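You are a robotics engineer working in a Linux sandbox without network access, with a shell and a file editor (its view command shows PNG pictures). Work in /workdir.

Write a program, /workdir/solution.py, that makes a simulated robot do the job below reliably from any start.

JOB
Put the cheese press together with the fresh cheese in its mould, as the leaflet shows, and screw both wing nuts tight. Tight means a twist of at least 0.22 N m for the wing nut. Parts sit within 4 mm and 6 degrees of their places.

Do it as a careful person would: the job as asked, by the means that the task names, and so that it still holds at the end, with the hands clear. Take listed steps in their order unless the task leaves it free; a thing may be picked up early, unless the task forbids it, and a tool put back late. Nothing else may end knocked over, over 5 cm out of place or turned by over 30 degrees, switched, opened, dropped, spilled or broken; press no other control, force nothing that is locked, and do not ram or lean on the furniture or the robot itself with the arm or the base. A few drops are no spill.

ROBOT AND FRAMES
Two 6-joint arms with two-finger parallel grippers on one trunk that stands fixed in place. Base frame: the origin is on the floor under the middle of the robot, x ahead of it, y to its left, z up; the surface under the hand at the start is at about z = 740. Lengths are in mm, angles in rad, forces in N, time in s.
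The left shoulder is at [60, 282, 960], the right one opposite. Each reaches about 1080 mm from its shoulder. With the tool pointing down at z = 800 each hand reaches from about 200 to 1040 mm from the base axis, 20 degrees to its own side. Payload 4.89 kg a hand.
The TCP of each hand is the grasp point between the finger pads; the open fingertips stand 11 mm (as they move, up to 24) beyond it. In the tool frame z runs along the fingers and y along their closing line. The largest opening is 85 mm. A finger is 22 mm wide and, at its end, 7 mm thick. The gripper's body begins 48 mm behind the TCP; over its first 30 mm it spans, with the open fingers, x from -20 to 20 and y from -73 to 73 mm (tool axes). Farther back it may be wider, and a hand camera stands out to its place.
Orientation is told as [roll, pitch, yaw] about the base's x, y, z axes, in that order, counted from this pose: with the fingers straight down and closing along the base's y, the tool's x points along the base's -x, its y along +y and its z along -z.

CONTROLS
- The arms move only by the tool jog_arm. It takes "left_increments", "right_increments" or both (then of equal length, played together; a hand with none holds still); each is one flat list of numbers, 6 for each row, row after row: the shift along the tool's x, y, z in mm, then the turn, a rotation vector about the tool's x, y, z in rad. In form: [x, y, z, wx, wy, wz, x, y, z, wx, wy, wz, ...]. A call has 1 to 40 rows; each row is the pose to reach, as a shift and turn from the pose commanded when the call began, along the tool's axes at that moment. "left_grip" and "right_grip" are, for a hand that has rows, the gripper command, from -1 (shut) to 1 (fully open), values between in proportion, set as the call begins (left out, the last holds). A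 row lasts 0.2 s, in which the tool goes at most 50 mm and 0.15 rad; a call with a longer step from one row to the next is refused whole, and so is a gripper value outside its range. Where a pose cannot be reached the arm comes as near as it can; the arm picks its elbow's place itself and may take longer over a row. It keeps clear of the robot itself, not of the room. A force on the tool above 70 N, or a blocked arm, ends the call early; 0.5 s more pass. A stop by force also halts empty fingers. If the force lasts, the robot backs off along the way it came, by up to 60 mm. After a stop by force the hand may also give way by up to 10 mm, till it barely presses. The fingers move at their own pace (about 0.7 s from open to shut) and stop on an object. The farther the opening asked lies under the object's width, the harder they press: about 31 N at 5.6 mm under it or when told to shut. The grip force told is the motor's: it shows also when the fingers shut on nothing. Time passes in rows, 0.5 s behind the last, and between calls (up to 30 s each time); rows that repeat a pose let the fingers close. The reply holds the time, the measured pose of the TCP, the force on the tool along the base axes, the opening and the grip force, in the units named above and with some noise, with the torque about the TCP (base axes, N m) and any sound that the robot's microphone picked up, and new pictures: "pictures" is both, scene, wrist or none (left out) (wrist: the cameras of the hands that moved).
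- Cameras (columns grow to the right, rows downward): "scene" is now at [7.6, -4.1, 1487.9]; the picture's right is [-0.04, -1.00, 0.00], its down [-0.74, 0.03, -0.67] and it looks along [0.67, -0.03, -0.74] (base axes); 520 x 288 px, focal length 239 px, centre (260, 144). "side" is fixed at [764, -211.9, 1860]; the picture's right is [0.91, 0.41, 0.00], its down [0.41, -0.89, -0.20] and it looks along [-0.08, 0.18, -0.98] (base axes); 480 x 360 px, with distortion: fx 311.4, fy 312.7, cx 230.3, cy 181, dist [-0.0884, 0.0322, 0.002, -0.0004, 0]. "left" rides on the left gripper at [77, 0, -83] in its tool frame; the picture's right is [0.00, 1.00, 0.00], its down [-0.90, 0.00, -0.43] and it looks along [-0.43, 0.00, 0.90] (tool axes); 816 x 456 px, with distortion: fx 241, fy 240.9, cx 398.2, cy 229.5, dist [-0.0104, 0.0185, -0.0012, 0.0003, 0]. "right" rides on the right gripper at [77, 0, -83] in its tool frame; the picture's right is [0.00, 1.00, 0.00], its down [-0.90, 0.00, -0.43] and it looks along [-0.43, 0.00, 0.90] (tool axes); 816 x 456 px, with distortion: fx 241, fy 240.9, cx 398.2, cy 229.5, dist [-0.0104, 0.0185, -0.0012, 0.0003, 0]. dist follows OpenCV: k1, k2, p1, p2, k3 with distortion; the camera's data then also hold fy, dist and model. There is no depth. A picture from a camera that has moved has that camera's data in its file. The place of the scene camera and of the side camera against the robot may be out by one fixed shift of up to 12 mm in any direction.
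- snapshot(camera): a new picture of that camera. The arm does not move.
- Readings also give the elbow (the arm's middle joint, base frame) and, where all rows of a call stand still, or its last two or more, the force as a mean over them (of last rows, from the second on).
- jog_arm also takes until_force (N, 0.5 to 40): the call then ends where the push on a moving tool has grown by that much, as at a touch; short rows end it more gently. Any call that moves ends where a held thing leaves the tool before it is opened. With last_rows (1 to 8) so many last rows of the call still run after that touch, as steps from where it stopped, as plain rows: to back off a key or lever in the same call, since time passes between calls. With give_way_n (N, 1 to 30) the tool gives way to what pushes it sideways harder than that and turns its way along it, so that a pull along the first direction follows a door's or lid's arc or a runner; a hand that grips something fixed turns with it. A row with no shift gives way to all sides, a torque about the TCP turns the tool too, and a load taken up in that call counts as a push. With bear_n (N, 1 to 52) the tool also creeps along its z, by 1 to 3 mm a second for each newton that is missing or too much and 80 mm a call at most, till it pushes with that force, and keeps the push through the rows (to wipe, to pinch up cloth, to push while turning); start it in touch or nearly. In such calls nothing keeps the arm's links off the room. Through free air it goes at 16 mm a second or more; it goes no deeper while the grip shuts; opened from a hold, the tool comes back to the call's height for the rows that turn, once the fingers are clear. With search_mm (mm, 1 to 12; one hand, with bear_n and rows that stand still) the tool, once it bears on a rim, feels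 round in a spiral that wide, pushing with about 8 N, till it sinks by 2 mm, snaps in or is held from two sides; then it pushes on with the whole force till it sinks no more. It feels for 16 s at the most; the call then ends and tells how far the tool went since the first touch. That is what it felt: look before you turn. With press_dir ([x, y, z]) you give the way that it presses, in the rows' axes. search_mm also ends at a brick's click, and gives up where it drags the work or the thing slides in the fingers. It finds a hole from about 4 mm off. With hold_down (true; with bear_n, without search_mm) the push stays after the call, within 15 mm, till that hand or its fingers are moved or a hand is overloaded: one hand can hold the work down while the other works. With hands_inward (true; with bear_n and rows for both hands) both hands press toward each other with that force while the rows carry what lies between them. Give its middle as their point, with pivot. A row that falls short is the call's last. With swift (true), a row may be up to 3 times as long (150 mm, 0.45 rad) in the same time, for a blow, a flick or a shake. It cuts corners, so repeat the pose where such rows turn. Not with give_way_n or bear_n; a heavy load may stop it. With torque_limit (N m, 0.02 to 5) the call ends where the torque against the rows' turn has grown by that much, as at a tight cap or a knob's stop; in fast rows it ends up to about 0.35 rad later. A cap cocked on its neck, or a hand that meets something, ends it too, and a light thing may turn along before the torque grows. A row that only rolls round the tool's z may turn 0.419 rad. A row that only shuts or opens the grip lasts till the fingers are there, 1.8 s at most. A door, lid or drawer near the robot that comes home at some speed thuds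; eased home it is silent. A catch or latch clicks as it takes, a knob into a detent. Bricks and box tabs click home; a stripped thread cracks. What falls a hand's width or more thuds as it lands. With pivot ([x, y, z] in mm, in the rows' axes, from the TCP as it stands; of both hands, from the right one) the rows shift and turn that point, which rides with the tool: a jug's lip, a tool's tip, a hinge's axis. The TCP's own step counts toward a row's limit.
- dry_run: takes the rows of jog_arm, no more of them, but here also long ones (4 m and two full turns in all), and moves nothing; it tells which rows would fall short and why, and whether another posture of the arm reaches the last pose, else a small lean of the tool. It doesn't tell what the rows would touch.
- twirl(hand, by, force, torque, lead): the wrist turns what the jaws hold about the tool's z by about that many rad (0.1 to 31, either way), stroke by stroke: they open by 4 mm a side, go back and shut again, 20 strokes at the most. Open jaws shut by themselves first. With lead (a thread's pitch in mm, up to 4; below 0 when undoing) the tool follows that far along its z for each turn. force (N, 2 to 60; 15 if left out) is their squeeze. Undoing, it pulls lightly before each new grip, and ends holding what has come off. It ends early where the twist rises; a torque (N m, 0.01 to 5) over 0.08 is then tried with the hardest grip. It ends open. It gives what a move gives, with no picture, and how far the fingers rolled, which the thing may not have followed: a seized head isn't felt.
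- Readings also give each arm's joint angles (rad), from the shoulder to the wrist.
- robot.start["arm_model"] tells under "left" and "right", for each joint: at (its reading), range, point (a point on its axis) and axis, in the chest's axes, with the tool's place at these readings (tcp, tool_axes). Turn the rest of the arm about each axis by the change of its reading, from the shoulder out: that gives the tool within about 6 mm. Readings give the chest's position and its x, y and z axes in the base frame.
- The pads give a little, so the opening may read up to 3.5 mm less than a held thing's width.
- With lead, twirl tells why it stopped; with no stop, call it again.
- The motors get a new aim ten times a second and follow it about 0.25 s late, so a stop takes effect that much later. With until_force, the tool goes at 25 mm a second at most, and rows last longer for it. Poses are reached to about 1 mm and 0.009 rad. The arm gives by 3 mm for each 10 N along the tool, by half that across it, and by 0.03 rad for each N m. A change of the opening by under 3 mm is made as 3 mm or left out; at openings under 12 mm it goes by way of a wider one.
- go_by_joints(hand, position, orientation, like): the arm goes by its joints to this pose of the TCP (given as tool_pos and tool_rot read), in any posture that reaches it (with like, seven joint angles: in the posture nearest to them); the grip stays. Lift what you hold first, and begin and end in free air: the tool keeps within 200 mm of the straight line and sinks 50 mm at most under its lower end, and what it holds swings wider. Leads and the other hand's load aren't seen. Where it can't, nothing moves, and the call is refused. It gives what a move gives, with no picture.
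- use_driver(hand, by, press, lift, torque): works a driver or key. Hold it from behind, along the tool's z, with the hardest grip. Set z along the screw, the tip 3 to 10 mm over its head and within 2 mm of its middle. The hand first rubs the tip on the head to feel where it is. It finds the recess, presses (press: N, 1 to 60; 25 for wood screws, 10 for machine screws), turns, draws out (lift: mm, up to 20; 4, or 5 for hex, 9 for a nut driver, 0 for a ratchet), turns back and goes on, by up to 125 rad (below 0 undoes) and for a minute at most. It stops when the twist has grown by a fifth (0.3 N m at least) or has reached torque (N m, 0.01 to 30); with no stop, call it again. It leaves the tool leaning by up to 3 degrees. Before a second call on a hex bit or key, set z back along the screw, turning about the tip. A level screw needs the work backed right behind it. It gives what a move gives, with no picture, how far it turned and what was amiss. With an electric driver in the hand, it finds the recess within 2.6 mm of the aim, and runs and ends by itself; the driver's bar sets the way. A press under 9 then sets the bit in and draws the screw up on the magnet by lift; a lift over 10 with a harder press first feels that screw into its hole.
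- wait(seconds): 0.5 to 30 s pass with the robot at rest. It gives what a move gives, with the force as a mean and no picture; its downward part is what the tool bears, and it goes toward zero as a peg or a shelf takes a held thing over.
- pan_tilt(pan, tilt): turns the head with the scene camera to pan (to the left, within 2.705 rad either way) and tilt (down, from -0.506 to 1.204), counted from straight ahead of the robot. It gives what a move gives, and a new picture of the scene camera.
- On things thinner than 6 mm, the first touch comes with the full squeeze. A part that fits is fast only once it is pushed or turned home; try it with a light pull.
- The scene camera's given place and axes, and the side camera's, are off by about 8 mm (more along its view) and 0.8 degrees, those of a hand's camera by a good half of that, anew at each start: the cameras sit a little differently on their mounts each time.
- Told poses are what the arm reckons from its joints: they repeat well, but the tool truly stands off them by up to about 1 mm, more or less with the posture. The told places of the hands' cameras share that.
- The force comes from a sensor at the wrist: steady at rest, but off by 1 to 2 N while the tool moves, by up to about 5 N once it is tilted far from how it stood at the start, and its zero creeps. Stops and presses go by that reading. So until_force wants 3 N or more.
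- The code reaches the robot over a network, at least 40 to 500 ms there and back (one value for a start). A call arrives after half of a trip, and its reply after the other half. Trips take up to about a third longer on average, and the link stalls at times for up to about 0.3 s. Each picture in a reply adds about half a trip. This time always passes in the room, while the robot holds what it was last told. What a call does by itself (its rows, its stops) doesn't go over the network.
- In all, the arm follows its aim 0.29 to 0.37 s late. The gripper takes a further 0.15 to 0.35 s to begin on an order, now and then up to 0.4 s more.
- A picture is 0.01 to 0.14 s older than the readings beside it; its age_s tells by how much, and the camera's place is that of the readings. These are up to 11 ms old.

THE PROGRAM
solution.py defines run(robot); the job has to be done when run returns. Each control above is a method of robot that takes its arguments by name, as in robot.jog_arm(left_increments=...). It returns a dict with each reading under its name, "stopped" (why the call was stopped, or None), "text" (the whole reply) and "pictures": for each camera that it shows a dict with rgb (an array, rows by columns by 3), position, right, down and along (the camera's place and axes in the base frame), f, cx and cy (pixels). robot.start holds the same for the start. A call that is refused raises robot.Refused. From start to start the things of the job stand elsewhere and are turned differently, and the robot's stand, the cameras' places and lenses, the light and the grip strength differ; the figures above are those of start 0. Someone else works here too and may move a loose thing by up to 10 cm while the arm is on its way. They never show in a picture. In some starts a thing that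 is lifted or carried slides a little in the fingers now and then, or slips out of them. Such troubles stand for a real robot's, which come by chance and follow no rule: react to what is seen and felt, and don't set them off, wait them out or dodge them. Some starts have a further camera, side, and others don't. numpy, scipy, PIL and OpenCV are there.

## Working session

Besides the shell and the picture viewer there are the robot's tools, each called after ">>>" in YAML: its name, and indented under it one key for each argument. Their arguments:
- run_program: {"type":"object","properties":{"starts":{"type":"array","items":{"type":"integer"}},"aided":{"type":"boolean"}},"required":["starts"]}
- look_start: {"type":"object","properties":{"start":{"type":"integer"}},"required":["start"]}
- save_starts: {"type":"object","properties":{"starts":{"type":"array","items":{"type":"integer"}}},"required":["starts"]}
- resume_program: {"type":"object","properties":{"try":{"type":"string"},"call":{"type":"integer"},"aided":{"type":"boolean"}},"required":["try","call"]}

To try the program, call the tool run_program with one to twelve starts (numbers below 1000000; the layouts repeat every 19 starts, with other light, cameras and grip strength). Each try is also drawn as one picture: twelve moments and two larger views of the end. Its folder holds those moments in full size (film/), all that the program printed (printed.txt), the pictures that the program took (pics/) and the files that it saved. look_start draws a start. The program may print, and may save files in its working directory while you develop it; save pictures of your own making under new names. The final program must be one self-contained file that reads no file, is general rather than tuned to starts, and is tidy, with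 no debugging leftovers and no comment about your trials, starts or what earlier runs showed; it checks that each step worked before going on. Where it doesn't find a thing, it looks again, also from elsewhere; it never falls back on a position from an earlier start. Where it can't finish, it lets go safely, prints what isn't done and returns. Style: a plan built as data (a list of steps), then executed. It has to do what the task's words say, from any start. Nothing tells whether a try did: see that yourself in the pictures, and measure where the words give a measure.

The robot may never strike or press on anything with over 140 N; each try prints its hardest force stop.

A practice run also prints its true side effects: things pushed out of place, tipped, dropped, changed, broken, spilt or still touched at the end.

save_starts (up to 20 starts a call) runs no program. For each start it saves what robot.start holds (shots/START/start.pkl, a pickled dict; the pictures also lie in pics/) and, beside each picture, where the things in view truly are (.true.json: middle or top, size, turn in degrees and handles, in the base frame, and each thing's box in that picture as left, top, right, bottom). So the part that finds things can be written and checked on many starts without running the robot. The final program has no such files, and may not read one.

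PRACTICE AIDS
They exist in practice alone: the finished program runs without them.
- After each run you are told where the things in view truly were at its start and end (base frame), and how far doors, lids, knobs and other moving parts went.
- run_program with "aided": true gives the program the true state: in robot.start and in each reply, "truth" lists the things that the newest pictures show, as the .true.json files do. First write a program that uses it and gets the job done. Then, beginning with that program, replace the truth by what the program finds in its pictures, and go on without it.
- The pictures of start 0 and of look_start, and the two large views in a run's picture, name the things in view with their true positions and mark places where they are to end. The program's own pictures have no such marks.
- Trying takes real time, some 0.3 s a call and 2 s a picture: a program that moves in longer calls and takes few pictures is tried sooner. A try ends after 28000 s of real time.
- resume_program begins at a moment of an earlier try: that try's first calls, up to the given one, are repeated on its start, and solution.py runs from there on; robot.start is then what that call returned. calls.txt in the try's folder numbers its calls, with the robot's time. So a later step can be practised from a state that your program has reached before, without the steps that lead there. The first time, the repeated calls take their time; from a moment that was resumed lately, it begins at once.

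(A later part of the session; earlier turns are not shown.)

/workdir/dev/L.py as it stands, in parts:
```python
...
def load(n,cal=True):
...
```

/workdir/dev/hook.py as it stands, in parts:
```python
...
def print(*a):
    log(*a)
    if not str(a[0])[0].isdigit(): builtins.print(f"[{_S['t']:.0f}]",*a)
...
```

```bash
cd /workdir; sed -n '/16. screw a wing/,$p' runs/023_start50/log.txt | grep -vE "held wing|refit press" | grep -vE "> jog_arm \{'torque_limit': [0-9.]*\} pos .* w [0-9.]* *$" | sed -E "s/\('base', /(/; s/\(' bar', \[[^]]*\], [-0-9.]*,/(bar/; s/' nut', //g; s/\.0,/,/g; s/\.0\]/]/g; s/  +/ /g" | cut -c1-260 | sed -n '12,100p'
```

```text
[1073|504] gripped wing nut right w 43.0 f 29.5 at [ 538.5 -363.7 768.2 1.1 0. ] place [807.8 -35.7 987. 1. 0. ] merit -2
[1087|511] refit rod ends shift [-0. 0.2 0.6] q [0.78, 0.91, 0.66] err [-1.1 0.8 -2. ] tilt 0.0/0 dyaw 0.3
[1093|514] lower short 14.2 F [ 0.4 -1. -0.3] off [-0.1 -0.3 14.2] stop
[1103|515] > jog_arm {'bear_n': 5, 'search_mm': 3.5} pos [808.6 -37.5 989.9] F [-0.4 -2.9 0.7] T [0.05, -0.04, 0.03] w 43.0 stopped in row 2 (right hand): it sank and bears again, or is held from two sides; the commanded pose is now the measured one the right 
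[1105|516] lower short 0.7 F [ 0.4 -0.8 0.7] off [0. 0. 0.7] stop
[1110|517] > jog_arm {'bear_n': 4} pos [809.3 -36.6 989.3] F [-0.6 1.1 3.6] T [-0.05, -0.17, 0.04] w 43.0 
[1122|523] turned 3.14 z 959.4 T 0.01 F [-0.7 -0.3 0.1] w 43.0 [([725, -45, 858], -175, 0), (bar 0), ([809, -37, 973], -30, 0), ([640, -52, 969], 2, 0)]
[1133|528] turned 3.14 z 958.8 T 0.03 F [-1. -0.5 0.4] w 43.0 [([725, -45, 858], -175, 0), (bar 0), ([809, -37, 972], 150, 0), ([640, -52, 969], 2, 0)]
[1145|533] turned 3.14 z 958.1 T 0.03 F [-1.3 -0.4 0.3] w 43.0 [([725, -45, 858], -175, 0), (bar 0), ([809, -37, 971], -29, 0), ([640, -52, 969], 2, 0)]
[1156|538] turned 3.14 z 957.5 T 0.02 F [-0.5 -0.4 0.8] w 43.0 [([725, -45, 858], -175, 0), (bar 0), ([809, -37, 971], 151, 0), ([640, -52, 969], 2, 0)]
[1168|543] turned 3.14 z 956.9 T 0.03 F [-1.1 0. 0.1] w 43.0 [([725, -45, 858], -175, 0), (bar 0), ([809, -37, 970], -29, 0), ([640, -52, 969], 2, 0)]
[1180|548] turned 3.14 z 956.3 T 0.03 F [-1.7 -0.4 0.2] w 43.0 [([725, -45, 858], -175, 0), (bar 0), ([809, -37, 969], 151, 0), ([640, -52, 969], 2, 0)]
[1190|553] turned 3.14 z 955.6 T -0.02 F [-1.6 -0.6 0.5] w 43.0 [([725, -45, 858], -175, 0), (bar 0), ([809, -37, 969], -30, 0), ([640, -52, 969], 2, 0)]
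[1194|555] 17. tighten both wing nuts
[1201|560] refit wing nut shift [ 0.6 -0.5 0.6] q [0.38, 0.61] err [-0.2 0.2 -0.6] tilt 0.0/0 dyaw 2.7
[1207|563] gripped wing nut right w 43.0 f 32.5 at [808.8 -36.8 985.3 -2. 0. ] place [806.6 -35.8 984.6 1. 0. ] merit -5
[1208|564] > wait {'seconds': 0.5} pos [809.1 -36.9 985.7] F [ 3. -1.1 2.1] T [-0.01, 0.05, -0.04] w 43.0 
[1210|565] turned 0.05 z 956.4 T 0.02 F [0.1 0. 1. ] w 43.0 []
[1220|569] turned 0.60 z 956.3 T 0.0 F [0.1 0. 0.1] w 43.0 []
[1225|570] turned 0.60 z 956.2 T 0.0 F [ 0. -0.4 0.2] w 43.0 []
[1229|571] turned 0.60 z 956.1 T 0.05 F [-0.1 -0.8 0.5] w 43.0 []
[1234|572] turned 0.60 z 955.9 T 0.04 F [0.2 0.1 0.3] w 43.0 []
[1238|573] turned 0.60 z 955.8 T 0.03 F [4.5 0.6 0.5] w 43.0 []
[1240|574] turned 0.14 z 955.8 T 0.05 F [5.1 0.7 0.3] w 43.0 []
[1251|578] turned 0.60 z 955.7 T 0.06 F [5.3 0.5 0.7] w 43.0 []
[1254|579] turned 0.10 z 955.6 T 0.03 F [ 4.2 -0.5 0.3] w 43.0 []
[1259|580] turned 0.60 z 955.5 T 0.03 F [ 3.9 -0.5 0.8] w 43.0 []
[1263|581] turned 0.60 z 955.4 T 0.05 F [ 3.8 -0.3 0.5] w 43.0 []
[1268|582] turned 0.60 z 955.3 T 0.03 F [ 0.2 -0.3 0.9] w 43.0 []
[1272|583] turned 0.60 z 955.2 T 0.02 F [-0.1 0.1 -0.2] w 43.0 []
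[1274|584] turned 0.04 z 955.2 T 0.05 F [0.4 0.3 0.1] w 43.0 []
[1284|588] turned 0.60 z 955.0 T 0.05 F [-0.6 0. 0.1] w 43.0 []
[1289|589] turned 0.60 z 954.9 T 0.05 F [ 0.1 -0.2 0.7] w 43.0 []
[1293|590] turned 0.60 z 954.8 T 0.04 F [ 0. -0.1 0.7] w 43.0 []
[1297|591] turned 0.60 z 954.7 T 0.04 F [-0.4 -0.1 0.2] w 43.0 []
[1302|592] turned 0.60 z 954.6 T 0.02 F [0.2 0.2 0.1] w 43.0 []
[1304|593] turned 0.14 z 954.5 T 0.06 F [ 0.2 -0.2 0.2] w 43.0 []
[1307|595] a wing nut takes 0.10 N m
[1325|601] refit wing nut shift [1.1 0.1 0.4] q [0.44, 0.67] err [ 1.1 0.6 -3.3] tilt 0.0/0 dyaw -0.5
[1332|604] gripped wing nut left w 43.0 f 31.8 at [641.1 -51.4 982.6 -1.5 0. ] place [638.9 -51.1 984.2 1.6 0. ] merit 1
[1333|605] > wait {'seconds': 0.5} pos [ 360.2 -380.1 1130.8] F [-0.1 0.2 0. ] T [-0.02, -0.02, 0.02] w 51.4 
[1344|609] turned 0.60 z 953.6 T 0.03 F [-3.3 1.2 1.5] w 43.0 []
[1348|610] turned 0.60 z 953.4 T 0.0 F [-3.3 1.3 1.3] w 43.0 []
[1353|611] turned 0.60 z 953.3 T 0.03 F [-3.6 0.8 1.2] w 43.0 []
[1357|612] turned 0.60 z 953.2 T 0.02 F [-3.9 0.9 1.4] w 43.0 []
[1361|613] turned 0.60 z 953.1 T 0.02 F [-3.4 0.9 1.5] w 43.0 []
[1364|614] turned 0.16 z 953.0 T 0.03 F [-3. 1. 1.4] w 43.0 []
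[1375|618] turned 0.60 z 952.9 T 0.04 F [-2.9 0.8 1. ] w 43.0 []
[1379|619] turned 0.60 z 952.8 T 0.03 F [-4.1 1.4 0.9] w 43.0 []
[1383|620] turned 0.60 z 952.7 T 0.01 F [-4.4 1. 1.3] w 43.0 []
[1388|621] turned 0.60 z 952.6 T 0.03 F [-4.7 0.7 0.7] w 43.0 []
[1392|622] turned 0.60 z 952.4 T 0.03 F [-4.8 1.4 1.1] w 43.0 []
[1394|623] turned 0.14 z 952.4 T 0.02 F [-4.3 0.8 0.9] w 43.0 []
[1405|627] turned 0.60 z 952.3 T 0.04 F [-2.9 0.5 2.7] w 43.0 []
[1410|628] turned 0.60 z 952.2 T 0.02 F [-3.6 1.5 3.4] w 43.0 []
[1414|629] turned 0.60 z 952.1 T 0.03 F [-3. 0.9 3.2] w 43.0 []
[1418|630] turned 0.60 z 951.9 T 0.02 F [-3.8 1.1 3.3] w 43.0 []
[1423|631] turned 0.60 z 951.8 T 0.03 F [-4.2 1.9 3.9] w 43.0 []
[1425|632] turned 0.14 z 951.8 T 0.04 F [-3.5 0.9 0.9] w 43.0 []
[1428|634] a wing nut takes 0.06 N m
[1445|640] refit wing nut shift [-0.1 0.2 0.6] q [0.39, 0.54] err [-1.3 0.3 -0.9] tilt 0.0/0 dyaw 2.7
[1452|643] gripped wing nut right w 43.0 f 32.5 at [808.7 -36.7 983.1 -2.1 0. ] place [810. -37. 981.5 1. 0. ] merit -6
[1453|644] > wait {'seconds': 0.5} pos [809.8 -36.9 983.6] F [ 2.9 -0.8 1. ] T [0.03, 0, 0.01] w 43.0 
[1464|648] turned 0.60 z 954.0 T 0.06 F [ 4.3 -0.1 -0.5] w 43.0 []
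[1468|649] turned 0.60 z 953.9 T 0.07 F [ 3.5 -1.2 0.8] w 43.0 []
[1473|650] turned 0.60 z 953.8 T 0.07 F [ 4.4 -0.5 0.4] w 43.0 []
[1477|651] turned 0.60 z 953.7 T 0.07 F [ 2.9 -1. 0.2] w 43.0 []
[1481|652] turned 0.60 z 953.6 T 0.06 F [ 3.2 -0.8 0.2] w 43.0 []
[1484|653] turned 0.17 z 953.5 T 0.06 F [ 3.4 -1.1 0.1] w 43.0 []
[1494|657] turned 0.60 z 953.4 T 0.05 F [ 0.5 -1.5 3.4] w 43.0 []
[1497|658] > jog_arm {'torque_limit': 0.28} pos [809.1 -36.9 982.7] F [-0.1 -0.6 0.5] T [0.06, 0, -0.08] w 43.0 stopped in row 11 (right hand): the torque grew by the amount asked; the commanded pose is now the measured one 
[1497|659] turned 0.60 z 953.3 T -0.08 F [-0.1 -0.6 0.5] w 43.0 stop [([725, -45, 858], -175, 0), (bar 0), ([809, -37, 966], -84, 0), ([640, -52, 967], -179, 0)]
[1499|660] > jog_arm {'torque_limit': 0.41000000000000003} pos [809.2 -36.9 982.5] F [0.1 0.1 0.5] T [-0.01, 0, -0.07] w 43.0 stopped in row 3 (right hand): the torque grew by the amount asked; the commanded pose is now the measured one 
[1499|661] turned 0.60 z 953.3 T -0.07 F [0.1 0.1 0.5] w 43.0 stop [([725, -45, 858], -175, 0), (bar 0), ([809, -37, 966], -83, 0), ([640, -52, 967], -179, 0)]
[1501|662] > jog_arm {'torque_limit': 0.4} pos [809.5 -36.8 982.3] F [-0.6 -0.3 0.8] T [0.1, -0.05, -0.09] w 43.8 stopped in row 3 (right hand): the torque grew by the amount asked; the commanded pose is now the measured one 
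[1501|663] turned 0.60 z 953.3 T -0.09 F [-0.6 -0.3 0.8] w 43.8 stop [([725, -45, 858], -175, 0), (bar 0), ([809, -37, 966], -83, 0), ([640, -52, 967], -179, 0)]
[1503|664] > jog_arm {'torque_limit': 0.42} pos [809.5 -36.8 982.2] F [ 0.2 -0.8 -0.1] T [0.08, 0.05, -0.08] w 43.8 stopped in row 4 (right hand): the torque grew by the amount asked; the commanded pose is now the measured one 
[1503|665] turned 0.60 z 953.3 T -0.08 F [ 0.2 -0.8 -0.1] w 43.8 stop [([725, -45, 858], -175, 0), (bar 0), ([809, -37, 966], -84, 0), ([640, -52, 967], -179, 0)]
[1504|666] > jog_arm {'torque_limit': 0.41000000000000003} pos [809.5 -36.8 982.2] F [-0.5 -0.1 0.2] T [-0.01, -0.03, -0.09] w 43.8 stopped in row 3 (right hand): the torque grew by the amount asked; the commanded pose is now the measured one 
[1504|667] turned 0.60 z 953.3 T -0.09 F [-0.5 -0.1 0.2] w 43.8 stop [([725, -45, 858], -175, 0), (bar 0), ([809, -37, 966], -83, 0), ([640, -52, 967], -179, 0)]
[1506|668] > jog_arm {'torque_limit': 0.42} pos [809.5 -36.8 982.1] F [-0.3 -0.2 0.2] T [0.07, -0.06, -0.07] w 43.0 stopped in row 4 (right hand): the torque grew by the amount asked; the commanded pose is now the measured one 
[1506|669] turned 0.60 z 953.3 T -0.07 F [-0.3 -0.2 0.2] w 43.0 stop [([725, -45, 858], -175, 0), (bar 0), ([809, -37, 966], -83, 0), ([640, -52, 967], -179, 0)]
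[1511|670] > jog_arm {'torque_limit': 0.4} pos [809.5 -36.8 982.1] F [-0.2 -0.3 0.8] T [0.05, -0.02, 0.02] w 32.9 stopped in row 13 (right hand): the held thing left the tool; the commanded pose is now the measured one 
[1511|670] trouble: it has slipped out of the fingers
[1520|677] refit wing nut shift [-0.2 0.1 0.1] q [0.7, 0.68] err [-0.2 0.5 -0.3] tilt 0.0/0 dyaw 0.0
[1520|677] trouble: the wing nut lies otherwise than it seemed
[1530|684] refit wing nut shift [-0.3 0.2 0.1] q [0.59, 0.7] err [-0.8 0.6 0.2] tilt 0.0/0 dyaw 0.1
[1537|687] gripped wing nut right w 43.0 f 32.7 at [808.2 -36.4 983.1 0.3 0. ] place [808.8 -36.5 982.6 1. 0. ] merit -6
[1538|688] > wait {'seconds': 0.5} pos [808.9 -36.9 983.4] F [ 0.9 -2.9 0.8] T [0.05, -0.02, 0.02] w 43.0 
```

```bash
cd /workdir; grep -h 'heard' runs/02[23]*/log.txt | sed -E 's/.*(heard.*)/\1/' | sort | uniq -c; sed -n '/5. put the cheese/,$p' runs/023_start42/log.txt | grep -vE "refit press" | sed -E "s/  +/ /g" | cut -c1-170 | head -24; grep -hE -B3 'slipped' runs/023_start4[26]/log.txt runs/022_start43/log.txt | sed -E "s/  +/ /g" | cut -c1-200 | grep -E 'gripped|left the tool'; grep -h hunted runs/023_start42/log.txt
```

```text
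      2 heard: thud
[365|149] 5. put the cheese into the mould
[374|154] refit cheese shift [-0.8 -1.5 -2. ] q [1.04, 1.11] err [ 0.9 -0.1 -1.2] tilt 0.6/0
[381|157] gripped cheese left w 55.9 f 2.0 at [513.9 140.9 784.2 -1.6 0. ] place [730.9 44.2 864.8 -1.6 0. ] merit 3
[390|160] held cheese shift [-0.8 0.7 0.4] turn [-0.3 -0.8 -0. ] q 0.79 err [ 0.2 -0.3 -1.2] tilt 0.8/0 w 55.7
[394|162] held cheese shift [-0.9 0.7 0.5] turn [-0.4 -1. -0. ] q 0.81 err [ 0.5 0.1 -2. ] tilt 1.0/0 w 55.7
[396|164] held cheese shift [-0.9 0.6 0.6] turn [-0.4 -1.2 -0. ] q 0.87 err [ 0.7 -0.6 -1.2] tilt 1.2/0 w 55.7
[396|164] refit mould shift [-0.1 -0.3 -0.1] q [1.01, 0.98, 0.88] err [ 0.7 0. -1. ] tilt 0.0/0
[405|167] lower short 0.2 F [-0.1 -0.7 -0.5] off [0.3 0.4 0.2] 
[414|173] refit cheese shift [ 0.4 3.6 -2.9] q [0.62, 0.68] err [ 0.4 -1.3 -3.6] tilt 3.8/0
[414|173] seated cheese off [-0.6 4.7 -0. ] z 37.6 
[422|178] refit mould shift [ 0.4 2.6 -0.1] q [1.01, 1.08] err [ 0.4 -0.5 -0.9] tilt 0.0/0
[429|181] gripped mould left w 67.9 f 37.3 at [731.4 46.5 839.9 -1.6 0. ] place [730.6 43.9 840. -1.6 0. ] merit 3
[439|188] refit cheese shift [ 2.4 -1.2 -1.5] q [0.67, 0.66] err [ 1. -0.5 -2.4] tilt 2.1/0
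[439|188] seated cheese off [ 1.8 3.5 -0. ] z 38.9 
[452|194] refit mould shift [ 0.6 -0.8 -0.1] q [0.98, 1.08] err [ 0.3 1.6 -0.8] tilt 0.0/0
[460|197] gripped mould left w 67.9 f 37.5 at [733.3 45.6 840. 1.6 0. ] place [733.1 44.5 839.9 1.6 0. ] merit 3
[470|204] refit cheese shift [ 2.2 -3.9 5.1] q [0.47, 0.45] err [ 3.7 -0.5 4.5] tilt 3.5/0
[470|204] trouble: the cheese has not gone home
[479|210] refit cheese shift [-0.2 -1.7 0.1] q [0.0, 0.27] err [ 3.5 -2.2 4.6] tilt 10.1/0
[479|210] trouble: the cheese is no longer where it was seen
[655|274] trouble: the cheese is nowhere to be seen
[659|275] Not done: put the cheese into the mould; lay the follower on the cheese; set the pusher block over the follower's knob; slide the bar down both rods; slide a sp
[663|276] real 612 cpu 33
[106|40] gripped whey tray right w 2.9 f 38.7 at [486.3 276.7 774.6 1.6 0. ] place [694.5 4.3 802.6 2.4 0. ] merit 2
[108|41] > jog_arm {} pos [485.9 276.6 804.2] F [-0.1 0. -0.1] T [0.04, -0.01, -0.03] w 0.0 stopped in row 4 (right hand): the held thing left the tool; the commanded pose is now the measured one 
[159|59] gripped whey tray right w 2.9 f 39.1 at [481.4 277.3 774.8 1.6 0. ] place [694.5 4.3 802.6 2.4 0. ] merit 2
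[164|61] > jog_arm {} pos [517.9 207.8 924.9] F [ 0.6 0. -0.2] T [0.0, 0.1, -0.01] w 0.0 stopped in row 8 (right hand): the held thing left the tool; the commanded pose is now the measured one 
[580|296] gripped spring right w 18.9 f 40.8 at [ 644.1 -367.6 783.6 -0.3 0. ] place [731.9 48.1 953.1 -0.3 0. ] merit -4
[584|298] > jog_arm {} pos [ 674.1 -238.4 829.9] F [0.1 0.4 0.2] T [-0.05, 0.01, 0.0] w 8.5 stopped in row 7 (right hand): the held thing left the tool; the commanded pose is now the measured one 
[405|228] gripped bar right w 35.9 f 24.8 at [ 507.6 -100.8 766.7 1.5 0. ] place [754.5 -20.7 906.1 1.6 0. ] merit -6
[408|230] > jog_arm {} pos [571.5 -69.8 847.6] F [-0.1 0.2 -0.5] T [-0.04, -0.01, 0.0] w 26.5 stopped in row 6 (right hand): the held thing left the tool; the commanded pose is now the measured one 
[134|50]   hunted whey tray [537.7 277.8 750.9] err [-0.3  0.8  0.9] tilt 0.0/0 dyaw 0.5
[184|70]   hunted whey tray [555.7 238.1 751.6] err [-1.3 -0.9  1.6] tilt 0.0/0 dyaw -0.0
```

```bash
cd /workdir/dev; cat > s7.py <<'E'
import pickle,sys,glob,numpy as np
for d in sorted(glob.glob('/workdir/runs/'+sys.argv[1])):
    L=pickle.load(open(d+'/looks.pkl','rb'))['looks']; last=None; out=[]
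    for l in L:
        T={t['name']:t for t in l['truth']}
        if not all(k in T for k in('cheese press base','cheese mould','fresh cheese')) or abs(T['cheese mould']['centre'][2]-812)>5: continue
        b=np.array(T['cheese press base']['centre'][:2]); s=''
        for k in ('whey tray','mould strainer','cheese mould','fresh cheese','press follower','pusher block'):
            if k in T and np.linalg.norm(T[k]['centre'][:2]-b)<12 and (k=='pusher block' and T[k]['centre'][2]<858 or T[k]['centre'][2]<(842 if k=='press follower' else 820)): o=(T[k]['centre'][:2]-b).astype(int); s+=f"{k.split()[-1][:2]}{o[0]},{o[1]}"+(f"/{T[k]['tilt']}°" if T[k]['tilt'] else '')+' '
        if s!=last and (len(out)<9): out.append(f"{l['n']}: {s}"); last=s
    print(d[-7:],'| '.join(out))
E
python s7.py '023*4[246]'; python s7.py '022*4[135]'
```

```text
start42 147: tr0,1 st-1,1 mo-1,1 | 171: tr0,1 st0,3 mo0,4 ch0,6 | 186: tr1,1 st1,1 mo2,1 ch2,4 | 202: tr0,1 st1,0 mo1,-1 ch1,2 
start44 99: tr0,1 st-1,1 mo0,1 | 123: tr0,1 st-2,1 mo-2,1 ch-4,3 | 138: tr0,1 st-1,1 mo-1,0 ch-3,2 | 153: tr0,1 st0,-1 mo0,-2 ch-2,0 | 178: tr0,1 st0,-1 mo0,-1 ch-2,0 fo0,-1 | 203: tr0,1 st0,-1 mo0,-1 ch-2,0 fo0,-1 bl-1,-2 | 218: tr0,1 st0,-1 mo0,-1 ch-2,0 fo-1,0 bl-1,1 
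start46 101: tr1,1 st0,-1 mo0,-2 | 116: tr1,1 st1,0 mo1,0 | 140: tr1,1 st1,0 mo1,1 ch0,1 | 164: tr1,1 st1,0 mo1,0 ch1,1 fo1,0 | 189: tr1,1 st1,0 mo1,1 ch1,1 fo1,0 bl0,0 | 213: tr1,1 st1,0 mo2,1 ch1,1 fo1,0 bl0,0 | 238: tr1,0 st1,-1 mo2,0 ch1,0 fo1,0 bl0,-1 | 262: tr1,0 st1,-1 mo2,0 ch1,0 fo1,0 bl0,0 
start41 112: tr1,-1 st1,-2 mo0,-2 | 137: tr1,-1 st1,-2 mo2,-3 ch5,-4 | 153: tr0,-1 st1,-2 mo0,-1 ch3,-3 | 168: tr-1,0 st-3,-1 mo-4,0 ch-1,-1 | 194: tr-1,0 st-3,-1 mo-4,0 ch-1,-1 fo-4,0 | 209: tr-1,0 st-3,-1 mo-2,-1 ch-1,-1 fo-1,-1 | 234: tr-1,0 st-3,-1 mo-2,-1 ch-1,-1 fo-1,-1 bl-1,-1 | 260: tr0,0 st-2,-1 mo-1,-1 ch0,-1 fo0,-1 bl0,-1 | 356: tr0,0 st-2,-1 mo-1,-1 ch0,-1 fo0,-1 bl0,-2 
start43 98: tr0,0 st-1,0 mo-2,0 | 122: tr0,0 st0,1 mo1,3 ch2,5 | 137: tr0,0 st1,1 mo2,1 ch3,4 | 152: tr0,0 st-1,0 mo-1,-1 ch0,1 | 176: tr0,0 st-1,0 mo-1,-1 ch0,1 fo-2,-1 | 192: tr0,0 st-1,0 mo0,0 ch0,1 fo1,0 | 218: tr0,0 st-1,0 mo0,0 ch0,1 fo1,-1 bl1,-2 | 334: tr0,0 st-1,0 mo0,0 ch0,1 fo1,0 bl1,-1 | 375: tr0,0 st-1,0 mo1,-1 ch0,0 fo1,-2 bl1,-2/1° 
start45 100: tr-1,0 st-1,0 mo-2,0 | 124: tr-1,0 st-3,0 mo-4,1 ch-7,2 | 139: tr-1,0 st-2,0 mo-1,1 ch-4,2 | 154: tr-1,0 st0,-1 mo1,-1 ch-2,1 | 179: tr-1,0 st0,0 mo1,0 ch-2,1 fo0,0 | 204: tr-1,0 st0,0 mo1,0 ch-2,1 fo0,1 bl0,1 | 229: tr-1,0 st0,0 mo0,0 ch-2,1 fo0,1 bl0,1 | 265: tr0,0 st1,0 mo1,0 ch-1,1 fo1,1 bl1,1 | 338: tr0,0 st1,0 mo1,0 ch-1,1 fo1,1 bl2,1 
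```

```bash
cd /workdir && ls && wc -l src/*.py
```

```text
__pycache__
dev
pics
runs
shots
show.py
solution.py
src
start0
v
  157 src/a_geom.py
   71 src/b_arm.py
  209 src/c_parts.py
  180 src/d_view.py
  134 src/d_w_fit.py
  128 src/d_x_find.py
  197 src/e_hand.py
  162 src/f_grip.py
  249 src/g_bench.py
  279 src/h_job.py
 1766 total
```

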